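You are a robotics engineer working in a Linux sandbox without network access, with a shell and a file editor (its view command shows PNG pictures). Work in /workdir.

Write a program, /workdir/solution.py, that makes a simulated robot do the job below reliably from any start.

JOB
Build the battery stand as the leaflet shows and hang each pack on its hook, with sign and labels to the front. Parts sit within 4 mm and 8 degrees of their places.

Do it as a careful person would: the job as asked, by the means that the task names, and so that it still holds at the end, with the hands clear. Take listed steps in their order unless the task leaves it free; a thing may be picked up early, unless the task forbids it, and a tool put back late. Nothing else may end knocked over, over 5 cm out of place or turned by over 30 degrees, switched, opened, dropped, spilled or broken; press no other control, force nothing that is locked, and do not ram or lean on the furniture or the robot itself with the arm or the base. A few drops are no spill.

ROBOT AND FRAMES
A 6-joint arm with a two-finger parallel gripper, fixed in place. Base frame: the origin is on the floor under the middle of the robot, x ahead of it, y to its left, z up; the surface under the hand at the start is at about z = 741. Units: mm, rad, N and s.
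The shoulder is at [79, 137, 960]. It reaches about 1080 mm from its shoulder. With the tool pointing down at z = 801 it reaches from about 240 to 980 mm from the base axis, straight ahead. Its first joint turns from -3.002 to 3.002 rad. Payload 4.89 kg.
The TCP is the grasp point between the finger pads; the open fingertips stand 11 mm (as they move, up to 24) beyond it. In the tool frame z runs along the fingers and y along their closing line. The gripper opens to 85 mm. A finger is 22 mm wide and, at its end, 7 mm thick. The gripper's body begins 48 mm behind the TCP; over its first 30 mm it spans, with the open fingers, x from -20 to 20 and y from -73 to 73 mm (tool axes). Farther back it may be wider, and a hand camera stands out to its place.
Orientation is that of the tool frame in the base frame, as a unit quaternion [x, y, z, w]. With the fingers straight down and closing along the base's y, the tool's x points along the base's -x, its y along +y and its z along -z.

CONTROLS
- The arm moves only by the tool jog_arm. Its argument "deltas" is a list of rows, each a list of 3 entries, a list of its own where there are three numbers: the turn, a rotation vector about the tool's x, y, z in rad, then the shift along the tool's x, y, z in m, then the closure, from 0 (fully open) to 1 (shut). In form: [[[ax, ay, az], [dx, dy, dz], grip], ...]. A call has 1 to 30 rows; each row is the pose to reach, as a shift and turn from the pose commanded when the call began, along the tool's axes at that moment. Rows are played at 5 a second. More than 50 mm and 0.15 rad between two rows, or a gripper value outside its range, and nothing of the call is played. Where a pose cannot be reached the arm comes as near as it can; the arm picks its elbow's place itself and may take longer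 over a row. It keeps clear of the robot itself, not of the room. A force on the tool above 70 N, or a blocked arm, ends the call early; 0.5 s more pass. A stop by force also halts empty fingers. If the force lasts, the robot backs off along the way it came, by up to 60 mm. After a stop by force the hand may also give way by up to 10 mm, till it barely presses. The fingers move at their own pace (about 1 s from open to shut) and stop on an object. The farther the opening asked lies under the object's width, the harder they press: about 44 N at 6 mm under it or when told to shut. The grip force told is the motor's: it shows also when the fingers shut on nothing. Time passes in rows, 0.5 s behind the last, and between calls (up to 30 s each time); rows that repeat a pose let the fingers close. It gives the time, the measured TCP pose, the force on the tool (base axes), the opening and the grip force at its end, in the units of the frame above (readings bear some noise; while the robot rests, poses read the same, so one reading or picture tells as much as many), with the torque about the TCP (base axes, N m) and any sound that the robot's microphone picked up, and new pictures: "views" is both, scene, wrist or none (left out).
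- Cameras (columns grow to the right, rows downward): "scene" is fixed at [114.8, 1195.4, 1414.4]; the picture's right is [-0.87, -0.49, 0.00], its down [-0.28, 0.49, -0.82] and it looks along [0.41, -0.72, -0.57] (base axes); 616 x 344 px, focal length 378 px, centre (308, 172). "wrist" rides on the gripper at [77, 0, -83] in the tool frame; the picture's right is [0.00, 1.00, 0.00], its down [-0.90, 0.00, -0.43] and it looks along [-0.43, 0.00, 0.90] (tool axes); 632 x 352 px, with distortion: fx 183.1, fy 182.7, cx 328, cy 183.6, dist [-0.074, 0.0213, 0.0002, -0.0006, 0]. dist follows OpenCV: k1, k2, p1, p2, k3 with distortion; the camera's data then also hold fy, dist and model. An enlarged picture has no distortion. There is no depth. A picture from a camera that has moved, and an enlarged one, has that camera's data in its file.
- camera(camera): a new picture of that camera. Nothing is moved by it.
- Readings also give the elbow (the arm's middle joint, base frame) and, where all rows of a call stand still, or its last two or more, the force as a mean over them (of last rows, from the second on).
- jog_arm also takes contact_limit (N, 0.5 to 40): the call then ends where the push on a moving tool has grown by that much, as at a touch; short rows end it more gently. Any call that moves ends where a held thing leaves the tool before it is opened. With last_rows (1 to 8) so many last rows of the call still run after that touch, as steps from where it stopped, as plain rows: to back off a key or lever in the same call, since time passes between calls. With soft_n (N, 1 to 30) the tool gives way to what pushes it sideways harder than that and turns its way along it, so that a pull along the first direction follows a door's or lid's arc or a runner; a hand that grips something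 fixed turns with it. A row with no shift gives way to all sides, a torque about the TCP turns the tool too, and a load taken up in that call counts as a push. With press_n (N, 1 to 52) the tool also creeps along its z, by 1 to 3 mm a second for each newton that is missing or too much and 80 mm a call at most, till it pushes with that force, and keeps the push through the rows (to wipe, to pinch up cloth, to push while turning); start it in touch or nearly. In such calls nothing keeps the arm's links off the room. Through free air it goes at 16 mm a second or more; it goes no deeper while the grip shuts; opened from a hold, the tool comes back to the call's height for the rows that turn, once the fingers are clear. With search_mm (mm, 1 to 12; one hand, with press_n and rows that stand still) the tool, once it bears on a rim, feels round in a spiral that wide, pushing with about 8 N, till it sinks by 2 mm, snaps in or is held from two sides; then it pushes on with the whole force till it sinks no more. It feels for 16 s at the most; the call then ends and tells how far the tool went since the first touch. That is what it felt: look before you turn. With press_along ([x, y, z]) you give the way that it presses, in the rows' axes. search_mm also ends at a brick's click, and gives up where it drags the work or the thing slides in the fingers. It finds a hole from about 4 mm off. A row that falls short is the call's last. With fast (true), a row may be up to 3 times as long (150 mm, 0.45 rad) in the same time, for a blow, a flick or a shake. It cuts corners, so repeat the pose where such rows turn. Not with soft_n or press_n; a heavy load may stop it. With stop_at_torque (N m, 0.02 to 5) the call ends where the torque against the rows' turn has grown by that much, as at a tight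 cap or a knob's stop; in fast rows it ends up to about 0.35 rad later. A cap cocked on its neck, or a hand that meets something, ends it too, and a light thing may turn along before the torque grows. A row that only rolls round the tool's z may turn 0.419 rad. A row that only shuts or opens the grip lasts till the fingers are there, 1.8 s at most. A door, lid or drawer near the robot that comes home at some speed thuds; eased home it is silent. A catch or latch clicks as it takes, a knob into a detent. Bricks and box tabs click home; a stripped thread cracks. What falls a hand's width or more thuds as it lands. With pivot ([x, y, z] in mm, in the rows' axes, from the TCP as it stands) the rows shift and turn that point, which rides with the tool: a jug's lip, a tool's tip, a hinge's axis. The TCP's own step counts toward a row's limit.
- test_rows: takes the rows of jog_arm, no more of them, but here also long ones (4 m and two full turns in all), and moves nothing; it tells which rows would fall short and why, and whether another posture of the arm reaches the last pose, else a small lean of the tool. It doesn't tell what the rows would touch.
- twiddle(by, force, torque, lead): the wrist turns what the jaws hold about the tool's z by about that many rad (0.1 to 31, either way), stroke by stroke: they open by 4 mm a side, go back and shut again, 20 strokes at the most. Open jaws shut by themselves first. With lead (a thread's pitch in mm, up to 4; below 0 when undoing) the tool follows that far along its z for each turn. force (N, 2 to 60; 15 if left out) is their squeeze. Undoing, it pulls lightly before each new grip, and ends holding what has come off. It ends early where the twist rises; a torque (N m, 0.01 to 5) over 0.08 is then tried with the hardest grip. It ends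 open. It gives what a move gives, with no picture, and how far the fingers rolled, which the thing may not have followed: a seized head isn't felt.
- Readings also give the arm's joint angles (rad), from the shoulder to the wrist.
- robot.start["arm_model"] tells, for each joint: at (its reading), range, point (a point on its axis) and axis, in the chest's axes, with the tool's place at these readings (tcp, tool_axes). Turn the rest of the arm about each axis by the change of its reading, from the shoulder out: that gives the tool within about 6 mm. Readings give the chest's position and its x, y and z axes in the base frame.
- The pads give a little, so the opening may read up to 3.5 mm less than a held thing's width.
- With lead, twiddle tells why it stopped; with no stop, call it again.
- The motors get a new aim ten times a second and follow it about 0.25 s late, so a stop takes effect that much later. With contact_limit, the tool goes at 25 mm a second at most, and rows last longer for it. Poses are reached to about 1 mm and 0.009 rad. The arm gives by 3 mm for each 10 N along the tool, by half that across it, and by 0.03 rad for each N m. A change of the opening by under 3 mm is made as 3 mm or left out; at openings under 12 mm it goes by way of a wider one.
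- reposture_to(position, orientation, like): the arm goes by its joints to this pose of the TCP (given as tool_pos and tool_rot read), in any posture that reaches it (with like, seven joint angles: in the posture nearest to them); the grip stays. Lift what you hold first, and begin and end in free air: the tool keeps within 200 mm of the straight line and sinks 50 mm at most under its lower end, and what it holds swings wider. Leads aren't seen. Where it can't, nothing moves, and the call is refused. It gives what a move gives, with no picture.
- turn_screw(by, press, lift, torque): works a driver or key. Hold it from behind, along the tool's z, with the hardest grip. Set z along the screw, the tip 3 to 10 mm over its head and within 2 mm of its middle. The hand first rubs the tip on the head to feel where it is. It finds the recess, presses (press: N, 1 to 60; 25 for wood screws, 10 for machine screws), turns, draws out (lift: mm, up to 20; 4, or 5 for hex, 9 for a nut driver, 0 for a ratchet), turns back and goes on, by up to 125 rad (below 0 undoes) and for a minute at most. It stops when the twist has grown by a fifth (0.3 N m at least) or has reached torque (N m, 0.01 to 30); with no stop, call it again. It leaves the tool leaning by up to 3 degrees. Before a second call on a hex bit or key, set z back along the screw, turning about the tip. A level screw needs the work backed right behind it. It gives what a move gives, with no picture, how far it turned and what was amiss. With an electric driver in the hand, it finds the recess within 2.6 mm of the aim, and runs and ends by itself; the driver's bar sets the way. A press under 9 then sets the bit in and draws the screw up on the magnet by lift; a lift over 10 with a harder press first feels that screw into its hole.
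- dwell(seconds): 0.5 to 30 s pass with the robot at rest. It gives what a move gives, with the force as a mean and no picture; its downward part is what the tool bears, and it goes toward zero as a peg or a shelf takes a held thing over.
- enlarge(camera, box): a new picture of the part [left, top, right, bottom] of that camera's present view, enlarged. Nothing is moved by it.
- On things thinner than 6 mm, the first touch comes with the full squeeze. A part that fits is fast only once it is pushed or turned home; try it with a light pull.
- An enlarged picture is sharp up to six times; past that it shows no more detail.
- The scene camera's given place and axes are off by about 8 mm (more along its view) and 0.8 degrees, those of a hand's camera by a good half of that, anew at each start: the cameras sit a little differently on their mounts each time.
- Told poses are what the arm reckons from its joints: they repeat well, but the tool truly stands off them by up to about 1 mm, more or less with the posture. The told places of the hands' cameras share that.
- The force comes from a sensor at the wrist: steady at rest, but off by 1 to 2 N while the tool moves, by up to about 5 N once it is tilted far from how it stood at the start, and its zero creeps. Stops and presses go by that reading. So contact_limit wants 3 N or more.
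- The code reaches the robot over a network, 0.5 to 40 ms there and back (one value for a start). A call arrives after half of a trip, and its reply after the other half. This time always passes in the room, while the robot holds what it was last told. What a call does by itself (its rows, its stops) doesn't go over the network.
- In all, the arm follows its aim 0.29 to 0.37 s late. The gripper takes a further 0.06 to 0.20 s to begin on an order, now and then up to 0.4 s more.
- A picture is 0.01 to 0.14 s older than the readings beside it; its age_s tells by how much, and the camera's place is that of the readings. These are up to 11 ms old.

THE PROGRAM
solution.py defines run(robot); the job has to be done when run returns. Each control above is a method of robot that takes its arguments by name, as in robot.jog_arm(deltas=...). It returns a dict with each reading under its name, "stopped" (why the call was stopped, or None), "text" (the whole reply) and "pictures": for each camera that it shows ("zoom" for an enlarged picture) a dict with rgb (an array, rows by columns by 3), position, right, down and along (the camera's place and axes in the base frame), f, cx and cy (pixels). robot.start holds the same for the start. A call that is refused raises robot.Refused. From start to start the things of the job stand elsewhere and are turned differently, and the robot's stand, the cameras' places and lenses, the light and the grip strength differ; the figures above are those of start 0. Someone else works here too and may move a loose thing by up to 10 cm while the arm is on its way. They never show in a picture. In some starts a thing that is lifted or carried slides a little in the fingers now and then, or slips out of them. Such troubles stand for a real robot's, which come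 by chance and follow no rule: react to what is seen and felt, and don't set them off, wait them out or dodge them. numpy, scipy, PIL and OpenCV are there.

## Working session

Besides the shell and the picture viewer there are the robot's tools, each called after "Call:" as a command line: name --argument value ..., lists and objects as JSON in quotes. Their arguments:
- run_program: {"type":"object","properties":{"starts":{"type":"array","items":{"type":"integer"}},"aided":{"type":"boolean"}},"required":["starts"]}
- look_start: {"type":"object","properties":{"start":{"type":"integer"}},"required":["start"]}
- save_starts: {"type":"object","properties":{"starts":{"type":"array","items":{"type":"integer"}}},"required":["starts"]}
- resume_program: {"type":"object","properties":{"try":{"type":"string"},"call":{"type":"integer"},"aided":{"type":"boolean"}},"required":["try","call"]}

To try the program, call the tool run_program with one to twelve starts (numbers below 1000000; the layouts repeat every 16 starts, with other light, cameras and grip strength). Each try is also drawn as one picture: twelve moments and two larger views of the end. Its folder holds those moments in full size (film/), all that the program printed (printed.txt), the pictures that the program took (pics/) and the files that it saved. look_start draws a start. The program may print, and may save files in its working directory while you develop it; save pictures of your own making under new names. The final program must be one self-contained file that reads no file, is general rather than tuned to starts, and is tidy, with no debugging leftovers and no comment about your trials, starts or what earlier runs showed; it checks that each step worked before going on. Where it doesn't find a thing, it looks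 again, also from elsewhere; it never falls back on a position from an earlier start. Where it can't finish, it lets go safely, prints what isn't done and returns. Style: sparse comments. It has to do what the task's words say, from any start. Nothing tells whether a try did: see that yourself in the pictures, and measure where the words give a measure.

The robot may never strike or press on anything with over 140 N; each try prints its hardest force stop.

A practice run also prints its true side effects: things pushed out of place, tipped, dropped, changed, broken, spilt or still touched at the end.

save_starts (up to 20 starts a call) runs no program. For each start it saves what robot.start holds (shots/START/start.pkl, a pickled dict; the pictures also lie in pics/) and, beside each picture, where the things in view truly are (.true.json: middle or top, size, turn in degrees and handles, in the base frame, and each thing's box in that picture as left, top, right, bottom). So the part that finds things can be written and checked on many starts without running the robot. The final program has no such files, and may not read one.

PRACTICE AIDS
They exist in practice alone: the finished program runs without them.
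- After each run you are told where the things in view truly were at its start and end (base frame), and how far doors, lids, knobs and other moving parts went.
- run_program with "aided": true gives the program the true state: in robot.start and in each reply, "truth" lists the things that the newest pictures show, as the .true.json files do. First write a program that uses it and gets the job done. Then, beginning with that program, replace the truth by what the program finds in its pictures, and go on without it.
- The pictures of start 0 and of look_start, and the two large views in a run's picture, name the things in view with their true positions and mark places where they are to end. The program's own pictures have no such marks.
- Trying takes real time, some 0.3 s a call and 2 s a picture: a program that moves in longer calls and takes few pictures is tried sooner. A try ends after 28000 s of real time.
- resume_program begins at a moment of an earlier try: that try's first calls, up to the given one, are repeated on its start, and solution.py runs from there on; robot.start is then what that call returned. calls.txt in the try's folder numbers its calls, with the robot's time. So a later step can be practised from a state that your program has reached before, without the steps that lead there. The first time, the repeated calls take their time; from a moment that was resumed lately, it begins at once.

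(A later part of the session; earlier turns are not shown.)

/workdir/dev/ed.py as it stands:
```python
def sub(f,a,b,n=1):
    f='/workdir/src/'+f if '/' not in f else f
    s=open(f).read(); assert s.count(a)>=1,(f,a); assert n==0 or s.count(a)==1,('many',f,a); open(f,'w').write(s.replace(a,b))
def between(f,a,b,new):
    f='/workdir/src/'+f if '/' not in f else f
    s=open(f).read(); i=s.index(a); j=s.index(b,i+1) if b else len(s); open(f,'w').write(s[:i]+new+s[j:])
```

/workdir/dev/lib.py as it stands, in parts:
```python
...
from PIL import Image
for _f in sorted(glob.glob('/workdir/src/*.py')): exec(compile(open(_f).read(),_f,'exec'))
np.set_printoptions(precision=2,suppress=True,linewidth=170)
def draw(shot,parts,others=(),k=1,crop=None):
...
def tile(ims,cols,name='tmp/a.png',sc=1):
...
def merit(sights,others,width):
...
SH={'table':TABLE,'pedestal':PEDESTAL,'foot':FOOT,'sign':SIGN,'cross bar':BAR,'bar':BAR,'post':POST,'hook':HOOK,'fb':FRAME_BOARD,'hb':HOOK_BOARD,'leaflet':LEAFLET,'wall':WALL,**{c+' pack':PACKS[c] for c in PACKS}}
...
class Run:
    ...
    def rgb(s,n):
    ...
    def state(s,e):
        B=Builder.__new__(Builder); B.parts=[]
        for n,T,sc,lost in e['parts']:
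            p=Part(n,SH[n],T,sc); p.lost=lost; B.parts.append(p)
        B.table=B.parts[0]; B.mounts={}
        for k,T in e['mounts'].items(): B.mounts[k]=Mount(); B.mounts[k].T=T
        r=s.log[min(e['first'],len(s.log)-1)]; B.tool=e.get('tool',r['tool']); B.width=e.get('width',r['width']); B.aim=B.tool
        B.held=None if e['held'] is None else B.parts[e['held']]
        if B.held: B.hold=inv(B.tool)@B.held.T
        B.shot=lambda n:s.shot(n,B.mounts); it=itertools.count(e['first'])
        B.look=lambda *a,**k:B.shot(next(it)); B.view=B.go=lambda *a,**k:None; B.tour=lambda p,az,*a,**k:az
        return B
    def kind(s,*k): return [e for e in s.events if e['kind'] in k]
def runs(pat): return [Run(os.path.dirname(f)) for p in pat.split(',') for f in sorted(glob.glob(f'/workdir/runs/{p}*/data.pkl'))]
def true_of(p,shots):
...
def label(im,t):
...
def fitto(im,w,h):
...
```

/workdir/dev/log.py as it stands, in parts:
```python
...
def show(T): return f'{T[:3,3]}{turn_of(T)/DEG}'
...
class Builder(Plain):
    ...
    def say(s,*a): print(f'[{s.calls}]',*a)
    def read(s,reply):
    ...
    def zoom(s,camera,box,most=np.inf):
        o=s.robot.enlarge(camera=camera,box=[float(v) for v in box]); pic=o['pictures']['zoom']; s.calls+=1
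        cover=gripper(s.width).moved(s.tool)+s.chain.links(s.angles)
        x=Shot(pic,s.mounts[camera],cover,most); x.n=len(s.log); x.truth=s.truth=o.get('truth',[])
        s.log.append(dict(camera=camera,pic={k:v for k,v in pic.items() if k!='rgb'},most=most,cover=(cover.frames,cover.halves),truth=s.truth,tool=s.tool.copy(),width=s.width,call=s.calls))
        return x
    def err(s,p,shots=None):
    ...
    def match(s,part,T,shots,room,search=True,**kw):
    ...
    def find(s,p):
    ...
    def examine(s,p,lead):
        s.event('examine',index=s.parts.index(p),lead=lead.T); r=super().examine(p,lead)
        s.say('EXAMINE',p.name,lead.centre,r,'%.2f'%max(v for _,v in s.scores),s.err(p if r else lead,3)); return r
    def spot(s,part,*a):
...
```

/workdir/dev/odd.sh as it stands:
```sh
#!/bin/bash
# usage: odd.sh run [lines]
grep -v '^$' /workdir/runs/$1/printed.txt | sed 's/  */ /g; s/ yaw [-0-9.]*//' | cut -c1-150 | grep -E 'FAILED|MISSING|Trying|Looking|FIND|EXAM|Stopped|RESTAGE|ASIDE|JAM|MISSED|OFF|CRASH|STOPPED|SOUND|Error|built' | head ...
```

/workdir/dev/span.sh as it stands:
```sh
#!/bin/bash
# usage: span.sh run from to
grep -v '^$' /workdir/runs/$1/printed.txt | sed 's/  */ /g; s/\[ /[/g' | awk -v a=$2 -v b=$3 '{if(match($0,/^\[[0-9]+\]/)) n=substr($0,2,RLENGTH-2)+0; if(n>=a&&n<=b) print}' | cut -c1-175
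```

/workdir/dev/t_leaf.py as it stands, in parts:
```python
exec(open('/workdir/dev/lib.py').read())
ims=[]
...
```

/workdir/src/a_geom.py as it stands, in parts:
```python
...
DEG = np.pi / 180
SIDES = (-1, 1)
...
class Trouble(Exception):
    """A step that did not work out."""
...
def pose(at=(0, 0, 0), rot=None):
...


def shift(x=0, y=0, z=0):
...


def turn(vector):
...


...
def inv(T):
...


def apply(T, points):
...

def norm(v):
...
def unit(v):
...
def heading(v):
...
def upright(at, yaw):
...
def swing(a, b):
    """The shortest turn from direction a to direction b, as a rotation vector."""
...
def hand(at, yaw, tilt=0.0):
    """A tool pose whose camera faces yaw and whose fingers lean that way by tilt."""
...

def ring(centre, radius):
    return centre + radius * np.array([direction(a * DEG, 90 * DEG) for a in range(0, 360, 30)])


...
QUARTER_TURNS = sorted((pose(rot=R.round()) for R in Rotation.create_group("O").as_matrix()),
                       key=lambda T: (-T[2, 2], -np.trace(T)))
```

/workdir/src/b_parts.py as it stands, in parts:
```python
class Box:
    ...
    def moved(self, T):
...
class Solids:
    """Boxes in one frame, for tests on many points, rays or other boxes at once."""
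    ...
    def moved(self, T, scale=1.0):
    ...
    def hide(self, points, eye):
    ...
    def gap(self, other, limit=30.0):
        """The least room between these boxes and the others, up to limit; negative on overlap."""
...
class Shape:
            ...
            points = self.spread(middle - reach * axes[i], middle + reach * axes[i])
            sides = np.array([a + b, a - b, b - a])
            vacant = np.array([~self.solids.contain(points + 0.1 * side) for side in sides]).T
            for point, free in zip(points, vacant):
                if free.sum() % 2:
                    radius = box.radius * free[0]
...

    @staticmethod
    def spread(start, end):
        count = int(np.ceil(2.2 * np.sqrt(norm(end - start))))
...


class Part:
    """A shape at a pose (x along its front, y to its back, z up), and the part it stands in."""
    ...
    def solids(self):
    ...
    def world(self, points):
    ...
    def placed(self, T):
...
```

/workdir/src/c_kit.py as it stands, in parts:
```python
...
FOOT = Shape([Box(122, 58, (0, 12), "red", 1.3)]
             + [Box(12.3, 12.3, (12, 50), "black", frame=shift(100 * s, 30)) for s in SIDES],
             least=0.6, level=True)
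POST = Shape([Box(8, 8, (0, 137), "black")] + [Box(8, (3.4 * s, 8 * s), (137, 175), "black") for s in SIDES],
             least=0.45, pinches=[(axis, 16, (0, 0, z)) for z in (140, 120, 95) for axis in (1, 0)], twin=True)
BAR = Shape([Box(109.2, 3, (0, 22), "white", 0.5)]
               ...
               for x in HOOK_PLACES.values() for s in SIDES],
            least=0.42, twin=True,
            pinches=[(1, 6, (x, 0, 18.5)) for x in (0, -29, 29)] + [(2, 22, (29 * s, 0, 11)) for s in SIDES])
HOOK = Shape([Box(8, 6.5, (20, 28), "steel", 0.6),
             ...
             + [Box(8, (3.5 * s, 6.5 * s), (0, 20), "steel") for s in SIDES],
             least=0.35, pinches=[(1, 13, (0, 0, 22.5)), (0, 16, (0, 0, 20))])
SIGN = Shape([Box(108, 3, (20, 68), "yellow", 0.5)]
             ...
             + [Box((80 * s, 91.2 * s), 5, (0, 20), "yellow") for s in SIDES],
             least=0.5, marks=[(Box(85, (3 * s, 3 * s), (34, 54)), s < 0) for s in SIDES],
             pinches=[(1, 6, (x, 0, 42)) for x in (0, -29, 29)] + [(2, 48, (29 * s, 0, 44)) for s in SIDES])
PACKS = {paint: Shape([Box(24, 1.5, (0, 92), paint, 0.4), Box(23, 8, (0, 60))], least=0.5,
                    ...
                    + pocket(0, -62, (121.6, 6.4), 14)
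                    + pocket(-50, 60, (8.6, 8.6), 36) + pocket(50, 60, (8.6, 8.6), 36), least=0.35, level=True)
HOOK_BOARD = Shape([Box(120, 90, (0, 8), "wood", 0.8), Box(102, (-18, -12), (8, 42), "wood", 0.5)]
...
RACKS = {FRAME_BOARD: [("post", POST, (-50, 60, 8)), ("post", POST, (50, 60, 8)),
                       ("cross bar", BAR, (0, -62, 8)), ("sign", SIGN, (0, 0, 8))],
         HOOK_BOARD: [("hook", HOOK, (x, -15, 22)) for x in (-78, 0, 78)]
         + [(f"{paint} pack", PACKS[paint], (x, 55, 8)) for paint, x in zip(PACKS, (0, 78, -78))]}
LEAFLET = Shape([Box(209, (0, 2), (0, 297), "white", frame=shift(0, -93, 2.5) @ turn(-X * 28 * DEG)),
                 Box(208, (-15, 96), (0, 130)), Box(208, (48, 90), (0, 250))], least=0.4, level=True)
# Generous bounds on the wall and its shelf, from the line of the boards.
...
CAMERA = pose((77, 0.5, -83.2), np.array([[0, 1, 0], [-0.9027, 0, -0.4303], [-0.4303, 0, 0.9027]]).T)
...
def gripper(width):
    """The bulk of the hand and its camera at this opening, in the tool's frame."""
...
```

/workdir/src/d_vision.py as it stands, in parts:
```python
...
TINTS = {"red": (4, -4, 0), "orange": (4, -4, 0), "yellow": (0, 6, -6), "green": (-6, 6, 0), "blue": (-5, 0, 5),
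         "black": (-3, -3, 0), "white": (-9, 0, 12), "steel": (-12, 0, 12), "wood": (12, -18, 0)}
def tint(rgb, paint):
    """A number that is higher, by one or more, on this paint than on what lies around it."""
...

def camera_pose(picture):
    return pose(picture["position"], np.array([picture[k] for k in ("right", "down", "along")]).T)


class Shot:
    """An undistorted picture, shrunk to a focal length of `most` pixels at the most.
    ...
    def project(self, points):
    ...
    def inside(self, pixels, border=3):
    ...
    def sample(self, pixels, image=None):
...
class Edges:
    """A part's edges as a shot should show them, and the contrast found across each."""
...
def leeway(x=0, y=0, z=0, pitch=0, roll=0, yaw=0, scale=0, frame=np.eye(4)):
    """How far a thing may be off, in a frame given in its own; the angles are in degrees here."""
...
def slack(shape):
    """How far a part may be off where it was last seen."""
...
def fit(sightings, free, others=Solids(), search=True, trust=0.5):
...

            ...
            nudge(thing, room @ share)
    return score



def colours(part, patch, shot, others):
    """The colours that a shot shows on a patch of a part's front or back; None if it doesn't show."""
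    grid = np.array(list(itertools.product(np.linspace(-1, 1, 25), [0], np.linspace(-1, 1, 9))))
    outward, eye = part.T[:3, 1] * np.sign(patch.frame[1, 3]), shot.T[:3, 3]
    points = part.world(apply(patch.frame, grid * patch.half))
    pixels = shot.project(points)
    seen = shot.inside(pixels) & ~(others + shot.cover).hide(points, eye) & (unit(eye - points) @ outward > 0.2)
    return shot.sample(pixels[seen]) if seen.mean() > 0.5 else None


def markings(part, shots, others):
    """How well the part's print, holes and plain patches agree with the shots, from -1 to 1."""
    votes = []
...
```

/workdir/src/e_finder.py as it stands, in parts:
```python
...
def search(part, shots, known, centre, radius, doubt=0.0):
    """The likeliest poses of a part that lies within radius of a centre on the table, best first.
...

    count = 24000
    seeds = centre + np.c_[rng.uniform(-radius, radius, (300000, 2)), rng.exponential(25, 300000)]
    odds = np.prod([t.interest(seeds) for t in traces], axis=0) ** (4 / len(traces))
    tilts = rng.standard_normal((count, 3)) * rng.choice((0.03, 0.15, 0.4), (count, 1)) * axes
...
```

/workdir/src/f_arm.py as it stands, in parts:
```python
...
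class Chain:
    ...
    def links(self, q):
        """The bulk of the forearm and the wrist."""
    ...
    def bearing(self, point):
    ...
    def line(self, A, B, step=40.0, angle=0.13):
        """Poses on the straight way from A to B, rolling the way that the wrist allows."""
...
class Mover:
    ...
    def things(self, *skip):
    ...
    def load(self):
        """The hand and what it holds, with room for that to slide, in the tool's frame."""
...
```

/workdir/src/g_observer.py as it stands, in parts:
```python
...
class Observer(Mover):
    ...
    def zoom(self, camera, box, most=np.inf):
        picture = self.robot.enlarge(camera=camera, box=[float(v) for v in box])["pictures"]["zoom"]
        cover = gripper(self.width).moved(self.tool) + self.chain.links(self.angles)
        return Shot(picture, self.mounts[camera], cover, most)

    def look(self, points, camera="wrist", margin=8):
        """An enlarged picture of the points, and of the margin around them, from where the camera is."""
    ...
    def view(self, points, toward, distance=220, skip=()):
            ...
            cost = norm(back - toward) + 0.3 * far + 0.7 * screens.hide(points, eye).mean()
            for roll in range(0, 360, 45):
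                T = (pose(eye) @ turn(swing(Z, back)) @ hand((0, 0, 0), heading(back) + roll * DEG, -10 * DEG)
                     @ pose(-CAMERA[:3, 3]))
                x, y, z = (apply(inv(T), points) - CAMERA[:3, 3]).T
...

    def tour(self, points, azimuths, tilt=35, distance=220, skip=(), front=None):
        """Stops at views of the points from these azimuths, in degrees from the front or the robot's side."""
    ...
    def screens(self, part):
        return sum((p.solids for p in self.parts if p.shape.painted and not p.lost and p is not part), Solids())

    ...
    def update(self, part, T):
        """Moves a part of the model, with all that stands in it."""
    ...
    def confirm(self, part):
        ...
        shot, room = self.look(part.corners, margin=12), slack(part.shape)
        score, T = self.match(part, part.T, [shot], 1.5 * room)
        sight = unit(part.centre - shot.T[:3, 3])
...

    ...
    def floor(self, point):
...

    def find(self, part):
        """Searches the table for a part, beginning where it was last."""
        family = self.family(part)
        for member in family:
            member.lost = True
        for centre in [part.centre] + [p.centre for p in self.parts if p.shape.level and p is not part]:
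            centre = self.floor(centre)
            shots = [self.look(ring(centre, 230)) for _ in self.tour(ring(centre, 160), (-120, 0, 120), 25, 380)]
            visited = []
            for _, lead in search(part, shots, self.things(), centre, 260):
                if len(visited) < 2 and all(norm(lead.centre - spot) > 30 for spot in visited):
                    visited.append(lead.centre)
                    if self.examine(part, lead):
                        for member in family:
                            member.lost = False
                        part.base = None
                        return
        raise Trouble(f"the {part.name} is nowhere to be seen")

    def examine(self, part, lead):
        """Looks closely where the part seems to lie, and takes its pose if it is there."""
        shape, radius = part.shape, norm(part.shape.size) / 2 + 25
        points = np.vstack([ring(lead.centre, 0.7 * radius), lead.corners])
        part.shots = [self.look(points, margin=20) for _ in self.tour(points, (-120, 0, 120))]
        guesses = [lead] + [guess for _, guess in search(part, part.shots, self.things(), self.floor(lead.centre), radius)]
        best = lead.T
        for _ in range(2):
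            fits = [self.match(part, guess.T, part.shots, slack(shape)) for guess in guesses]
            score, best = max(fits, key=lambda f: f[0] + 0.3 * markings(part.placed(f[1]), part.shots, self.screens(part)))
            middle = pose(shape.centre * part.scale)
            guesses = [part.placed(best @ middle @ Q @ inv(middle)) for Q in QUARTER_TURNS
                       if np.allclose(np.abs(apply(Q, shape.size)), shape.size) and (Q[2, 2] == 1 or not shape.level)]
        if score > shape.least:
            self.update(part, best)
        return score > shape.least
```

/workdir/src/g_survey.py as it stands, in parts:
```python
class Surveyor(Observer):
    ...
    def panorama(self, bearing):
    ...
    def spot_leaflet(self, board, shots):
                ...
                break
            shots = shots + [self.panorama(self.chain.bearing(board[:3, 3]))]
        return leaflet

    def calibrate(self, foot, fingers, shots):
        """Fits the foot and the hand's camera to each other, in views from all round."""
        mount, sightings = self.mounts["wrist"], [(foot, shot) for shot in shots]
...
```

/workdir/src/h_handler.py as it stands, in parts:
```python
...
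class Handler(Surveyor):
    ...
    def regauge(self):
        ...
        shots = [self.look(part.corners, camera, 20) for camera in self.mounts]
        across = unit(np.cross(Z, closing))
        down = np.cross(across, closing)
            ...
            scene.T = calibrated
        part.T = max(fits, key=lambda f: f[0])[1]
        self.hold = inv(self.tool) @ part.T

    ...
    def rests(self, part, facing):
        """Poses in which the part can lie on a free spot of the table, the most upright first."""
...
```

```bash
cd /workdir && cat > tmp/e.py <<'EOF'
exec(open('dev/ed.py').read())
sub('g_survey.py','''                break
            shots = shots + [self.panorama(self.chain.bearing(board[:3, 3]))]
        return leaflet
''','''                return leaflet
            shots = shots + [self.panorama(self.chain.bearing(board[:3, 3]))]
        raise Trouble("the leaflet is nowhere to be seen")
''')
sub('c_kit.py','(0, 250))], least=0.4','(0, 250))], least=0.35')
sub('dev/lib.py','''        B.table=B.parts[0]''','''            if n=='leaflet' and s.name<'015':
                t=[t for r in s.log for t in r['truth'] if 'leaf' in t['name']][0]; p.T=upright(np.r_[t['centre'][:2],t['foot_top_z'][0]],t['yaw']*DEG)
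        B.table=B.parts[0]''')
EOF
python tmp/e.py; cat > dev/t_exam.py <<'EOF'
exec(open('/workdir/dev/lib.py').read())
out=[]
for R in runs(sys.argv[1]):
    seen=[]
    for k,e in enumerate(R.events):
        if e['kind']!='examine': continue
        B=R.state(e); p=B.parts[e['index']]; lead=p.placed(e['lead'])
        if sum(norm(lead.centre-c)<(60 if R.name<'014' else 10) for c in seen)>=1: continue
        seen.append(lead.centre); shots=[B.look() for _ in range(3)]
        for name in [p.name]+[n for n in ('cross bar','hook','post','orange pack') if n!=p.name]:
            q=Part(name,SH[name],e['lead'],p.scale)
            for m,g in search(q,shots,B.things(),B.floor(lead.centre),norm(p.shape.size)/2+25):
                sc,T=B.match(q,g.T,shots,slack(q.shape)); g=q.placed(T); t=true_of(g,shots)
                out.append(dict(run=R.name,d=R.d,k=k,name=name,wanted=name==p.name,merit=m,score=sc,T=T,err=norm(g.centre-t['centre']) if t else 999))
        print(R.name,k,flush=True)
pickle.dump(out,open(sys.argv[2],'wb'))
EOF
export OMP_NUM_THREADS=1; time (python dev/t_exam.py 013,014_start0 tmp/ex1.pkl > tmp/x1 & python dev/t_exam.py 014_start2,014_start4,014_start6,014_start7,014_start1 tmp/ex2.pkl > tmp/x2; wait); cat tmp/x1 tmp/x2 | wc -l
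```

```text
24
real	3m17.874s
user	5m43.904s
sys	0m3.616s
```

```bash
cd /workdir && cat > dev/t_col.py <<'EOF'
exec(open('/workdir/dev/lib.py').read())
def faces(shape):
    rng=np.random.default_rng(0); P=[];N=[]
    for box in shape.painted:
        for i,s in itertools.product(range(3),SIDES):
            n=int(np.ceil(np.sqrt(np.prod(box.half)/box.half[i])))
            q=rng.uniform(-.7,.7,(n,3)); q[:,i]=s; P.append(apply(box.frame,q*box.half)); N.append(np.tile(s*box.frame[:3,i],(n,1)))
    return np.vstack(P),np.vstack(N)
def cols(part,shots,others):
    P,N=faces(part.shape); out=[]
    for shot in shots:
        eye=shot.T[:3,3]; W=part.world(P+.1*N); px=shot.project(W)
        ok=shot.inside(px)&((unit(eye-W)*(N@part.T[:3,:3].T)).sum(1)>.3)&~(part.solids+others+shot.cover).hide(W,eye)
        if ok.any(): out.append(shot.sample(px[ok]))
    return np.vstack(out) if out else np.zeros((0,3))
if __name__=='__main__':
    L=pickle.load(open('tmp/pres1.pkl','rb'))+pickle.load(open('tmp/pres2.pkl','rb')); Rs={}
    C={}
    for r in L[::2]:
        if r['name'] in('foot','fb'): continue
        R=Rs.get(r['d']) or Rs.setdefault(r['d'],Run(r['d'])); B=R.state(R.events[r['k']]); p=B.parts[r['i']]
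        C.setdefault(p.name if r['err']<4 else 'none',[]).append(cols(p.placed(r['T']),[B.shot(n) for n in r['ns']],B.screens(p)))
    ims=[]
    for n,v in C.items():
        v=np.vstack(v); l=np.log(v+12); a=l[:,0]-l[:,1]; b=l[:,1]-l[:,2]
        H=np.histogram2d(-b,a,160,[[-1.6,1.0],[-1.1,1.5]])[0]; im=cv2.resize((255*(H/H.max())**.35).astype(np.uint8),None,fx=2.6,fy=2.6); im=np.dstack([im]*3)
        for g in np.arange(-1,1.6,.5): cv2.line(im,(int((g+1.1)*160),0),(int((g+1.1)*160),500),(255*(g==0),100,0)[:3] if False else (int(255*(g==0)),100,0),1); cv2.line(im,(0,int((1.6-g)*160)),(500,int((1.6-g)*160)),(int(255*(g==0)),100,0),1)
        ims.append(label(im,n)); print(n,'a',np.percentile(a,[5,25,50,75,95]),'b',np.percentile(b,[5,25,50,75,95]),'max',np.percentile(v.max(1),[5,25,50,75,95]).round())
    tile(ims,4)
EOF
export OMP_NUM_THREADS=1; python dev/t_col.py
```

```text
post a [-0.07 -0.    0.05  0.15  0.41] b [-0.08  0.    0.05  0.11  0.2 ] max [ 34.  50.  61.  76. 113.]
cross bar a [-0.05 -0.01  0.01  0.03  0.08] b [-0.02  0.01  0.04  0.08  0.16] max [121. 161. 190. 227. 255.]
hook a [-0.08 -0.02  0.02  0.12  0.49] b [-0.05  0.01  0.06  0.13  0.27] max [ 77. 111. 145. 191. 251.]
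orange pack a [-0.01  0.45  0.6   0.73  0.96] b [0.05 0.31 0.49 0.65 1.01] max [117. 151. 183. 221. 254.]
green pack a [-0.89 -0.62 -0.38 -0.11  0.12] b [0.02 0.28 0.42 0.58 0.75] max [ 71.  95. 120. 163. 208.]
blue pack a [-0.62 -0.36 -0.17 -0.03  0.15] b [-0.58 -0.45 -0.35 -0.22  0.07] max [ 80. 111. 138. 190. 241.]
sign a [0.   0.1  0.16 0.2  0.34] b [0.31 0.71 0.98 1.17 1.51] max [ 48. 130. 182. 221. 254.]
none a [-0.04  0.04  0.12  0.17  0.67] b [0.01 0.12 0.18 0.25 0.33] max [ 61. 124. 174. 215. 249.]
```

View /workdir/tmp/a.png

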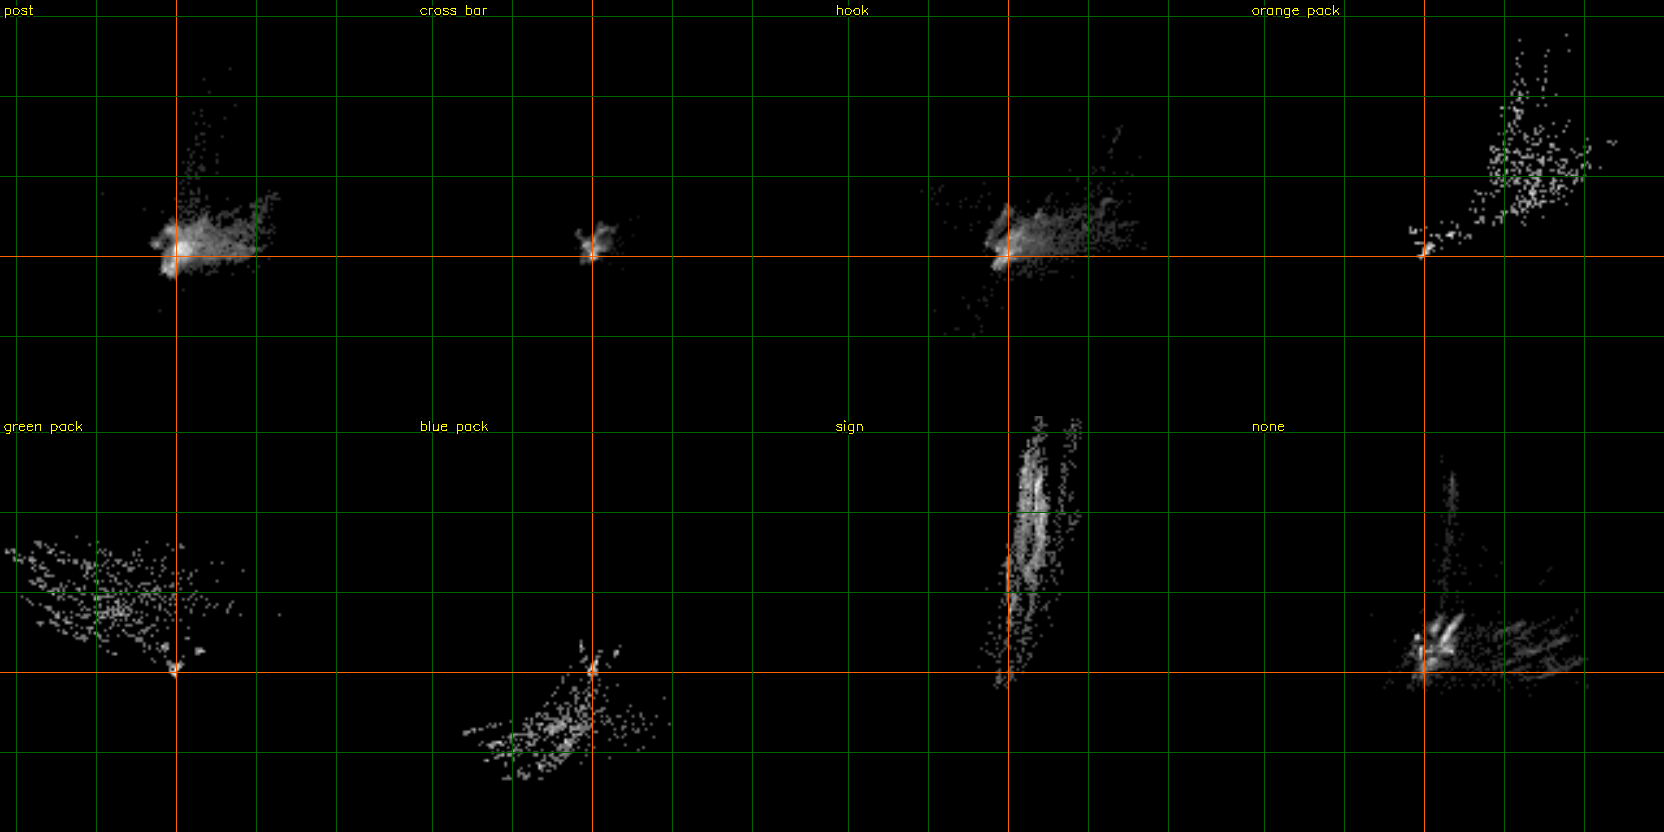

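```bash
cd /workdir && cat > dev/t_exam2.py <<'EOF'
__name__='x'; exec(open('/workdir/dev/t_col.py').read())
LV=dict(orange=1.2,yellow=2.7,green=.9,blue=1,black=-28.3,white=12.7,steel=-3.2)
L=pickle.load(open('tmp/ex1.pkl','rb'))+pickle.load(open('tmp/ex2.pkl','rb')); Rs={}; key=None
for r in L:
    R=Rs.get(r['d']) or Rs.setdefault(r['d'],Run(r['d']))
    if key!=(r['d'],r['k']): key=(r['d'],r['k']); e=R.events[r['k']]; B=R.state(e); shots=[B.look() for _ in range(3)]; sc=B.parts[e['index']].scale
    g=Part(r['name'],SH[r['name']],r['T'],sc); paint=g.shape.paints[0]
    c=cols(g,shots,B.screens(g)); r['col']=(tint(c,paint)>LV[paint]).mean() if len(c) else 0
    r['gap']=g.solids.gap(B.things(B.table)); r['touch']=g.solids.gap(B.things())
    r['vis']=np.mean([Edges(g,s,g.solids+B.screens(g)+s.cover).count/len(g.shape.points) for s in shots])
    r['min']=min(merit([(g,s)],B.screens(g),1.) for s in shots)
    r['mark']=markings(g,shots,B.screens(g))
for n in sorted({r['name'] for r in L}):
    print(n)
    f=lambda r:'   %s %3d err %3.0f score %.2f min %.2f merit %.2f col %.2f gap %5.1f touch %5.1f vis %.2f'%(r['run'],r['k'],r['err'],r['score'],r['min'],r['merit'],r['col'],r['gap'],r['touch'],r['vis'])
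    best={}
    for r in sorted([r for r in L if r['name']==n and r['wanted'] and r['err']<4],key=lambda r:r['score']): best[r['run'],r['k']]=r
    for r in best.values(): print('+',f(r))
    best={}
    for r in sorted([r for r in L if r['name']==n and r['err']>25 and r['gap']>-3 and r['col']>.3 and r['touch']<6],key=lambda r:r['score']): best[r['run'],r['k']]=r
    for r in sorted(best.values(),key=lambda r:-r['score'])[:5]: print('-',f(r))
EOF
export OMP_NUM_THREADS=1; python dev/t_exam2.py
```

```text
cross bar
+    014/2  30 err   2 score 0.49 min 0.39 merit 0.16 col 0.98 gap   4.7 touch   0.1 vis 0.68
+    013/2  31 err   1 score 0.52 min 0.39 merit 0.17 col 0.97 gap   4.5 touch   0.4 vis 0.68
+    014/7  30 err   1 score 0.72 min 0.68 merit 0.26 col 1.00 gap   0.9 touch   0.9 vis 0.49
-    013/2  35 err 454 score 0.50 min 0.22 merit 0.08 col 1.00 gap   1.1 touch  -0.7 vis 0.21
-    014/7  30 err  54 score 0.48 min 0.39 merit 0.16 col 1.00 gap   1.3 touch   1.3 vis 0.47
-    013/2  34 err 439 score 0.37 min 0.19 merit 0.09 col 0.99 gap  -1.3 touch  -2.1 vis 0.26
-    013/2  82 err 441 score 0.33 min 0.26 merit 0.17 col 0.91 gap  -2.1 touch  -2.1 vis 0.42
-    014/0  59 err  49 score 0.33 min 0.16 merit 0.12 col 0.51 gap   2.7 touch   2.7 vis 0.22
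hook
+    014/0  55 err   2 score 0.46 min 0.39 merit 0.30 col 1.00 gap  -0.3 touch  -0.3 vis 0.39
+    014/0  59 err   1 score 0.53 min 0.51 merit 0.44 col 0.44 gap  -0.3 touch  -0.3 vis 0.46
+    014/6  67 err   1 score 0.50 min 0.42 merit 0.46 col 0.62 gap  -0.7 touch  -0.7 vis 0.46
+    014/6  79 err   1 score 0.55 min 0.45 merit 0.53 col 1.00 gap   4.5 touch  -0.5 vis 0.58
-    014/6  79 err  52 score 0.44 min 0.38 merit 0.37 col 1.00 gap  22.1 touch  -0.3 vis 0.56
-    013/2  69 err 358 score 0.43 min 0.00 merit 0.20 col 1.00 gap  15.5 touch  -2.0 vis 0.05
-    014/2  30 err 363 score 0.40 min 0.29 merit 0.18 col 0.98 gap   5.9 touch   5.9 vis 0.50
-    013/2  60 err 368 score 0.40 min 0.00 merit 0.15 col 1.00 gap  16.5 touch  -0.7 vis 0.28
-    014/6  67 err  51 score 0.39 min 0.27 merit 0.33 col 0.35 gap  -0.9 touch  -0.9 vis 0.47
orange pack
+    014/7  65 err   1 score 0.81 min 0.68 merit 0.67 col 0.75 gap  24.5 touch   0.8 vis 0.68
-    013/2  92 err 524 score 0.46 min 0.39 merit 0.37 col 0.32 gap  -2.7 touch  -2.7 vis 0.34
-    014/4 188 err 113 score 0.31 min 0.15 merit 0.14 col 0.44 gap   2.8 touch  -0.9 vis 0.36
-    014/0  59 err 321 score 0.20 min 0.13 merit 0.23 col 0.59 gap  -1.6 touch  -1.6 vis 0.34
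-    014/6  67 err 251 score 0.17 min 0.08 merit 0.22 col 0.64 gap   1.8 touch   1.8 vis 0.48
post
+    014/6  40 err   1 score 0.81 min 0.75 merit 0.62 col 0.96 gap  23.2 touch  -0.5 vis 0.64
+    014/6  14 err   1 score 0.82 min 0.78 merit 0.62 col 0.93 gap  30.0 touch  -0.3 vis 0.54
-    013/2  83 err 299 score 0.39 min 0.16 merit 0.20 col 0.46 gap   0.8 touch   0.8 vis 0.36
sign
+    014/4 190 err   2 score 0.72 min 0.72 merit 0.34 col 1.00 gap  -8.5 touch  -8.5 vis 0.49
```

```bash
cd /workdir && cat > tmp/e.py <<'EOF'
exec(open('dev/ed.py').read())
between('d_vision.py','TINTS = ','def camera_pose','''TINTS = {"red": (4, -4, 0, -1.2), "orange": (4, -4, 0, -1.2), "yellow": (0, 6, -6, -2.7),
         "green": (-6, 6, 0, -0.9), "blue": (-5, 0, 5, -1), "black": (-3, -3, 0, 28.3),
         "white": (-9, 0, 12, -12.7), "steel": (-12, 0, 12, 3.8), "wood": (12, -18, 0, 32)}


def tint(rgb, paint):
    """A number that is positive on this paint, and lower by one or more on what lies around it."""
    return np.log(rgb + 12) @ np.float32(TINTS[paint][:3]) + TINTS[paint][3]


''')
sub('d_vision.py','''    return score



def colours''','''    return score


def painted_share(part, shots, others):
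    """The share of the part's faces that show its paint."""
    spots, normals = part.shape.faces
    points, votes = part.world(spots + 0.1 * normals), [False]
    for shot in shots:
        eye, pixels = shot.T[:3, 3], shot.project(points)
        seen = shot.inside(pixels) & ~(part.solids + others + shot.cover).hide(points, eye)
        seen &= (unit(eye - points) @ part.T[:3, :3] * normals).sum(1) > 0.3
        votes += list(tint(shot.sample(pixels), part.shape.paints[0])[seen] > 0)
    return np.mean(votes)


def colours''')
sub('b_parts.py','''    @staticmethod
    def spread''','''    @functools.cached_property
    def faces(self):
        """Spots on the painted faces, and their normals."""
        rng, spots, normals = np.random.default_rng(0), [], []
        for box, axis, side in itertools.product(self.painted, range(3), SIDES):
            local = rng.uniform(-0.7, 0.7, (int(2 + 2 * np.sqrt(box.half.prod() / box.half[axis])), 3))
            local[:, axis] = side
            spots += list(apply(box.frame, local * box.half))
            normals += [side * box.frame[:3, axis]] * len(local)
        return np.array(spots), np.array(normals)

    @staticmethod
    def spread''')
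sub('c_kit.py','least=0.6,','least=0.48,'); sub('c_kit.py','least=0.45,','least=0.4,'); sub('c_kit.py','least=0.42,','least=0.3,')
sub('c_kit.py','least=0.35, pinches','least=0.3, pinches'); sub('c_kit.py','least=0.5, marks','least=0.42, marks'); sub('c_kit.py','least=0.5,\n','least=0.42,\n')
sub('c_kit.py','36), least=0.35','36), least=0.3'); sub('c_kit.py','                   least=0.35, level','                   least=0.3, level')
sub('e_finder.py','''    seeds = centre + np.c_[rng.uniform(-radius, radius, (300000, 2)), rng.exponential(25, 300000)]
''','''    heights = np.r_[rng.exponential(25, 270000), rng.uniform(0, 30 if shape.level else 220, 30000)]
    seeds = centre + np.c_[rng.uniform(-radius, radius, (len(heights), 2)), heights]
''')
between('g_observer.py','    def find(self','','''    def find(self, part):
        """Searches the table for a part, beginning where it was last."""
        family, finds = self.family(part), []
        for member in family:
            member.lost = True
        for lead in self.leads(part):
            finds.append(self.examine(part, lead))
            if finds[-1][0] > 1.35 * part.shape.least:
                break
        score, T, part.shots = best_of(finds)
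        if score < part.shape.least:
            raise Trouble(f"the {part.name} is nowhere to be seen")
        self.update(part, T)
        part.base = None
        for member in family:
            member.lost = False

    def leads(self, part):
        """Poses in which the part may be, from wide views."""
        if part.solids.gap(self.things()) < 3:
            yield part.placed(part.T)
        for centre in [part.centre] + [p.centre for p in self.parts if p.shape in (FOOT, *RACKS)]:
            centre, visited = self.floor(centre), []
            shots = [self.look(ring(centre, 230)) for _ in self.tour(ring(centre, 160), (-120, 0, 120), 25, 380)]
            for _, lead in search(part, shots, self.things(), centre, 260):
                if len(visited) < 2 and all(norm(lead.centre - spot) > 30 for spot in visited):
                    visited.append(lead.centre)
                    yield lead

    def examine(self, part, lead):
        """Looks closely where the part seems to lie; returns the best verdict, its pose and the pictures."""
        shape, radius = part.shape, norm(part.shape.size) / 2 + 25
        points = np.vstack([ring(lead.centre, 0.7 * radius), lead.corners])
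        shots = [self.look(points, margin=20) for _ in self.tour(points, (-120, 0, 120))]
        poses = [self.match(part, lead.T, shots, 4 * slack(shape))[1]]
        poses += [guess.T for _, guess in search(part, shots, self.things(), self.floor(lead.centre), radius)]
        middle = pose(shape.centre * part.scale)
        alike = [middle @ Q @ inv(middle) for Q in QUARTER_TURNS
                 if np.allclose(np.abs(apply(Q, shape.size)), shape.size) and (Q[2, 2] == 1 or not shape.level)]
        _, T = best_of(self.verdict(part, T, shots) for T in poses)
        return (*best_of(self.verdict(part, T @ Q, shots) for Q in alike), shots)

    def verdict(self, part, T, shots):
        """Fits the part near pose T and rates that by every view, by its paint and by how it rests."""
        score, T = self.match(part, T, shots, slack(part.shape))
        guess, screens = part.placed(T), self.screens(part)
        worst = min(self.match(part, T, [shot], leeway(), False)[0] for shot in shots)
        paint = min(painted_share(guess, shots, screens) / 0.35, 1)
        misfit = np.clip((abs(guess.solids.gap(self.things())) - 3) / 50, 0, 0.15)
        return (score + worst) / 2 * paint - misfit + 0.2 * markings(guess, shots, screens), T
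''')
sub('a_geom.py','''def ring(''','''def best_of(results):
    """The result whose first entry is the highest."""
    return max(results, key=lambda result: result[0])


def ring(''')
import re,glob
for f in glob.glob('src/*.py'):
    s=open(f).read(); s=s.replace('max(fits, key=lambda f: f[0])','best_of(fits)'); open(f,'w').write(s)
# held part as cover, and a view past it
sub('g_observer.py','''        cover = gripper(self.width).moved(self.tool) + self.chain.links(self.angles)
        return Shot(picture, self.mounts[camera], cover, most)
''','''        return Shot(picture, self.mounts[camera], self.bulk() + (self.held.solids if self.held else Solids()), most)

    def bulk(self):
        return gripper(self.width).moved(self.tool) + self.chain.links(self.angles)
''')
sub('g_observer.py','''            for roll in range(0, 360, 45):
                T = (pose(eye) @ turn(swing(Z, back)) @ hand((0, 0, 0), heading(back) + roll * DEG, -10 * DEG)
                     @ pose(-CAMERA[:3, 3]))''','''            for roll, pan in itertools.product(range(0, 360, 45), (-22, 22) if self.held else (0,)):
                T = (pose(eye) @ turn(swing(Z, back)) @ hand((0, 0, 0), heading(back) + roll * DEG, -10 * DEG)
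                     @ turn(X * pan * DEG) @ pose(-CAMERA[:3, 3]))''')
sub('g_observer.py','''        return sum((p.solids for p in self.parts if p.shape.painted and not p.lost and p is not part), Solids())''',
'''        return self.things(part, *(p for p in self.parts if not p.shape.painted))''')
sub('h_handler.py','''        across = unit(np.cross(Z, closing))''','''        for shot in shots:
            shot.cover = self.bulk()
        across = unit(np.cross(Z, closing))''')
sub('dev/log.py','cover=gripper(s.width).moved(s.tool)+s.chain.links(s.angles)','cover=s.bulk()+(s.held.solids if s.held else Solids())')
sub('dev/log.py',"""s.say('EXAMINE',p.name,lead.centre,r,'%.2f'%max(v for _,v in s.scores),s.err(p if r else lead,3))""","""s.say('EXAMINE',p.name,lead.centre,'%.2f'%r[0],show(r[1]),s.err(p.placed(r[1]),3))""")
sub('dev/log.py',"width=s.width,call=s.calls))","width=s.width,angles=s.angles,call=s.calls))")
EOF
python tmp/e.py; cat > dev/t_conf.py <<'EOF'
exec(open('/workdir/dev/lib.py').read())
ims=[];S={}
for R in runs('013,014'):
    for e in R.kind('confirm'):
        B=R.state(e); p=B.parts[e['index']]; shot=B.look()
        if B.held: shot.cover=shot.cover+B.held.solids
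        sc,T=B.match(p,p.T,[shot],1.5*slack(p.shape)); sight=unit(p.centre-shot.T[:3,3]); off=norm(np.cross(sight,p.placed(T).centre-p.centre))
        S.setdefault((p.name,B.held and B.held.name),[]).append(sc)
        if sc<.8*p.shape.least or off>3.5:
            t=true_of(p,[shot]); ims.append(label(fitto(draw(shot,[p.placed(T)],B.screens(p)),440,250),f"{R.name} {e['call']} {p.name} {sc:.2f} off {off:.1f} err {norm(p.centre-t['centre']) if t else -1:.1f}"))
for k,v in S.items(): print(k,len(v),np.sort(v)[:8])
print(len(ims)); tile(ims[:16],4)
EOF
export OMP_NUM_THREADS=1; python dev/t_conf.py
```

```text
('post', None) 30 [0.6  0.61 0.62 0.63 0.64 0.67 0.67 0.67]
('foot', 'post') 27 [0.76 0.8  0.8  0.81 0.82 0.83 0.83 0.84]
('cross bar', None) 13 [0.73 0.73 0.74 0.75 0.75 0.76 0.77 0.77]
('post', 'cross bar') 12 [0.46 0.49 0.58 0.58 0.59 0.61 0.62 0.63]
('hook', None) 43 [0.4  0.42 0.43 0.44 0.44 0.45 0.46 0.46]
('cross bar', 'hook') 32 [0.71 0.75 0.75 0.75 0.75 0.75 0.75 0.75]
('orange pack', None) 11 [0.73 0.79 0.8  0.82 0.83 0.83 0.85 0.85]
('hook', 'orange pack') 24 [0.47 0.47 0.48 0.51 0.51 0.54 0.57 0.57]
('green pack', None) 10 [0.69 0.71 0.71 0.72 0.74 0.75 0.79 0.79]
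('hook', 'green pack') 22 [0.52 0.53 0.54 0.55 0.55 0.56 0.56 0.57]
('blue pack', None) 10 [0.69 0.7  0.76 0.78 0.83 0.83 0.84 0.85]
('hook', 'blue pack') 22 [0.47 0.5  0.5  0.53 0.54 0.55 0.55 0.55]
('sign', None) 10 [0.8  0.8  0.83 0.85 0.86 0.86 0.87 0.88]
('post', 'sign') 11 [0.4  0.43 0.59 0.59 0.73 0.76 0.8  0.81]
4
```

View /workdir/tmp/a.png

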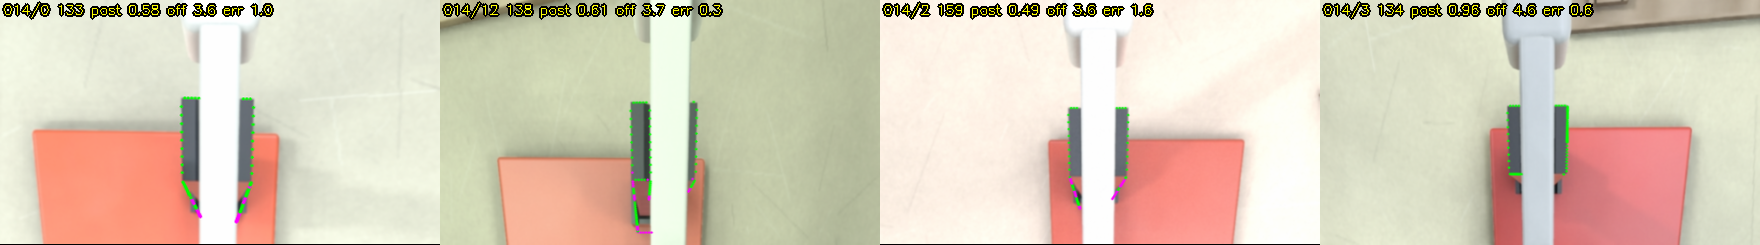

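```bash
cd /workdir && cat > tmp/e.py <<'EOF'
exec(open('dev/ed.py').read())
sub('g_observer.py','self.match(part, part.T, [shot], 1.5 * room)','self.match(part, part.T, [shot], room * (1.5, 1.5, 1.5, 0.2, 0.2, 1.5, 0))')
EOF
python tmp/e.py; export OMP_NUM_THREADS=1; python dev/t_conf.py 2>&1 | tail -8 | cut -c1-150; dev/odd.sh 014_start0 12; python - <<'EOF'
exec(open('/workdir/dev/lib.py').read())
R=Run('014_start0'); e=R.events[55]; print(e['call']); B=R.state(e)
ims=[label(fitto(R.rgb(n),620,350),f"{n} {R.log[n]['call']}") for n in range(e['first'],e['first']+6)]
tile(ims,3)
EOF
dev/span.sh 014_start0 285 330
```

```text
('hook', 'orange pack') 24 [0.47 0.47 0.48 0.51 0.51 0.54 0.57 0.57]
('green pack', None) 10 [0.69 0.71 0.71 0.72 0.74 0.75 0.79 0.79]
('hook', 'green pack') 22 [0.52 0.53 0.54 0.55 0.55 0.56 0.56 0.57]
('blue pack', None) 10 [0.69 0.7  0.76 0.78 0.83 0.83 0.84 0.85]
('hook', 'blue pack') 22 [0.47 0.5  0.5  0.53 0.54 0.55 0.55 0.55]
('sign', None) 10 [0.8  0.8  0.83 0.85 0.86 0.86 0.87 0.88]
('post', 'sign') 11 [0.4  0.43 0.59 0.59 0.73 0.76 0.8  0.81]
4
[134] confirm post 0.58 FAILED ERR [0.5 0.1 0.9] tilt 0.1/0
[273] STOPPED stopped in row 11: the held thing left the tool; the commanded pose is now the measured one [-0.3 -0.1 -0.7]
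Trying again: the hook slipped out of the fingers.
[281] FIND hook [495.3 103.4 824.6]
[293] EXAMINE hook [495.1 103.2 774.8] True 0.50 ERR [-0.2 -0.5 0.2] tilt 2.1/2
[303] STOPPED stopped in row 13: the held thing left the tool; the commanded pose is now the measured one [-0.2 -0.5 -1. ]
[303] SOUND heard thud
Trying again: the hook slipped out of the fingers.
[310] FIND hook [492.5 511.7 945.5]
[322] EXAMINE hook [360. 509.7 759.8] True 0.54 ERR [ 0.4 -1.3 0.5] tilt 91.4/90
[322] RESTAGE hook
Trying again: something is in the way of the hook.
287
[293] EXAMINE hook [495.1 103.2 774.8] True 0.50 ERR [-0.2 -0.5 0.2] yaw 1.4 tilt 2.1/2
[293] take hook [-0. 0. 35.5][0. 180. 0.] lean 2
[296] confirm hook 0.53 [-0. -0.2 -0.2][-0.5 -0.3 -0.6] ERR [-0.6 -0.6 0.2] yaw 0.7 tilt 1.4/2
[302] took 12.9 44.6 [0.4 0.3 -0.6]
[303] STOPPED stopped in row 13: the held thing left the tool; the commanded pose is now the measured one [-0.2 -0.5 -1. ]
[303] SOUND heard thud
Trying again: the hook slipped out of the fingers.
[306] ===== hook 3 t 535.3
[310] measure cross bar 0.58 [0.1 -0. 0.1][-0.1 -0.1 -0.1] ERR [0.1 -0.3 0.4] yaw -0.4 tilt 0.3/0 
[310] FIND hook [492.5 511.7 945.5]
[322] EXAMINE hook [360. 509.7 759.8] True 0.54 ERR [0.4 -1.3 0.5] yaw -53.4 tilt 91.4/90
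[322] RESTAGE hook
[322] take hook [25.7 0. 1.4][79.6 -0. -161.4] lean 36
[326] confirm hook 0.60 [-0.4 0.7 0. ][0.5 0.9 -1.4] ERR [-0.4 -0.8 0.3] yaw 19.4 tilt 90.6/90
Trying again: something is in the way of the hook.
[330] ===== hook 4 t 593.2
```

View /workdir/tmp/a.png

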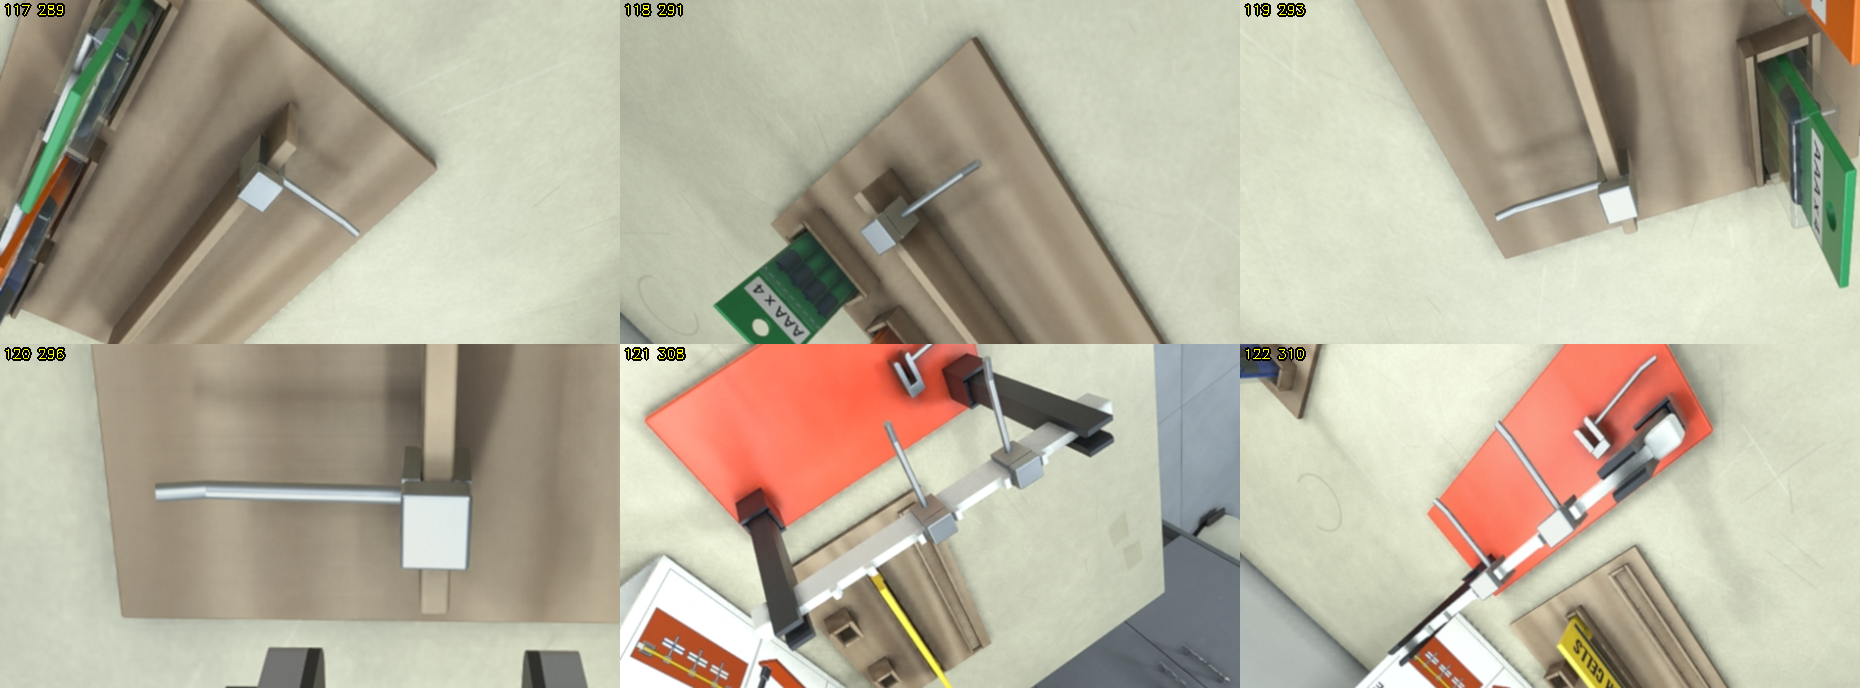

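```bash
cd /workdir && grep -E "^ *(326|327|328|329)\b" runs/014_start0/calls.txt | cut -c1-400; python - <<'EOF'
exec(open('/workdir/dev/lib.py').read())
R=Run('014_start0'); e=[e for e in R.kind('confirm') if e['call']>322][0]; B=R.state(e); p=B.parts[e['index']]; p.T=e['after']
G=pose((25.7,0,1.4))@turn(np.array([79.6,0,-161.4])*DEG)
for z in (-30,-20,-15,-10,-7,-5,-2,0):
    g=gripper(13*p.scale+14).moved(p.T@G@shift(z=z))
    print(z,[(q.name,round(g.gap(q.solids),1)) for q in B.parts if g.gap(q.solids)<15])
EOF
export OMP_NUM_THREADS=1; python dev/t_conf.py 2>&1 | tail -1
```

```text
326 585.3 s enlarge
327 586.5 s jog_arm
328 589.5 s jog_arm
329 591.5 s jog_arm
-30 [('hook', np.float64(9.6)), ('hook', np.float64(5.7))]
-20 [('hook', np.float64(9.6)), ('hook', np.float64(5.7)), ('hook', np.float64(10.9))]
-15 [('hook', np.float64(9.6)), ('hook', np.float64(5.7)), ('hook', np.float64(7.0))]
-10 [('foot', np.float64(12.1)), ('hook', np.float64(9.6)), ('hook', np.float64(5.7)), ('hook', np.float64(7.0))]
-7 [('foot', np.float64(10.3)), ('post', np.float64(14.9)), ('hook', np.float64(9.6)), ('hook', np.float64(5.7)), ('hook', np.float64(6.2))]
-5 [('foot', np.float64(9.1)), ('post', np.float64(13.7)), ('hook', np.float64(9.6)), ('hook', np.float64(5.7)), ('hook', np.float64(4.6))]
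-2 [('foot', np.float64(7.8)), ('post', np.float64(11.9)), ('hook', np.float64(9.6)), ('hook', np.float64(5.7)), ('hook', np.float64(2.2))]
0 [('foot', np.float64(7.6)), ('post', np.float64(11.4)), ('hook', np.float64(9.6)), ('hook', np.float64(5.7)), ('hook', np.float64(1.2))]
4
```

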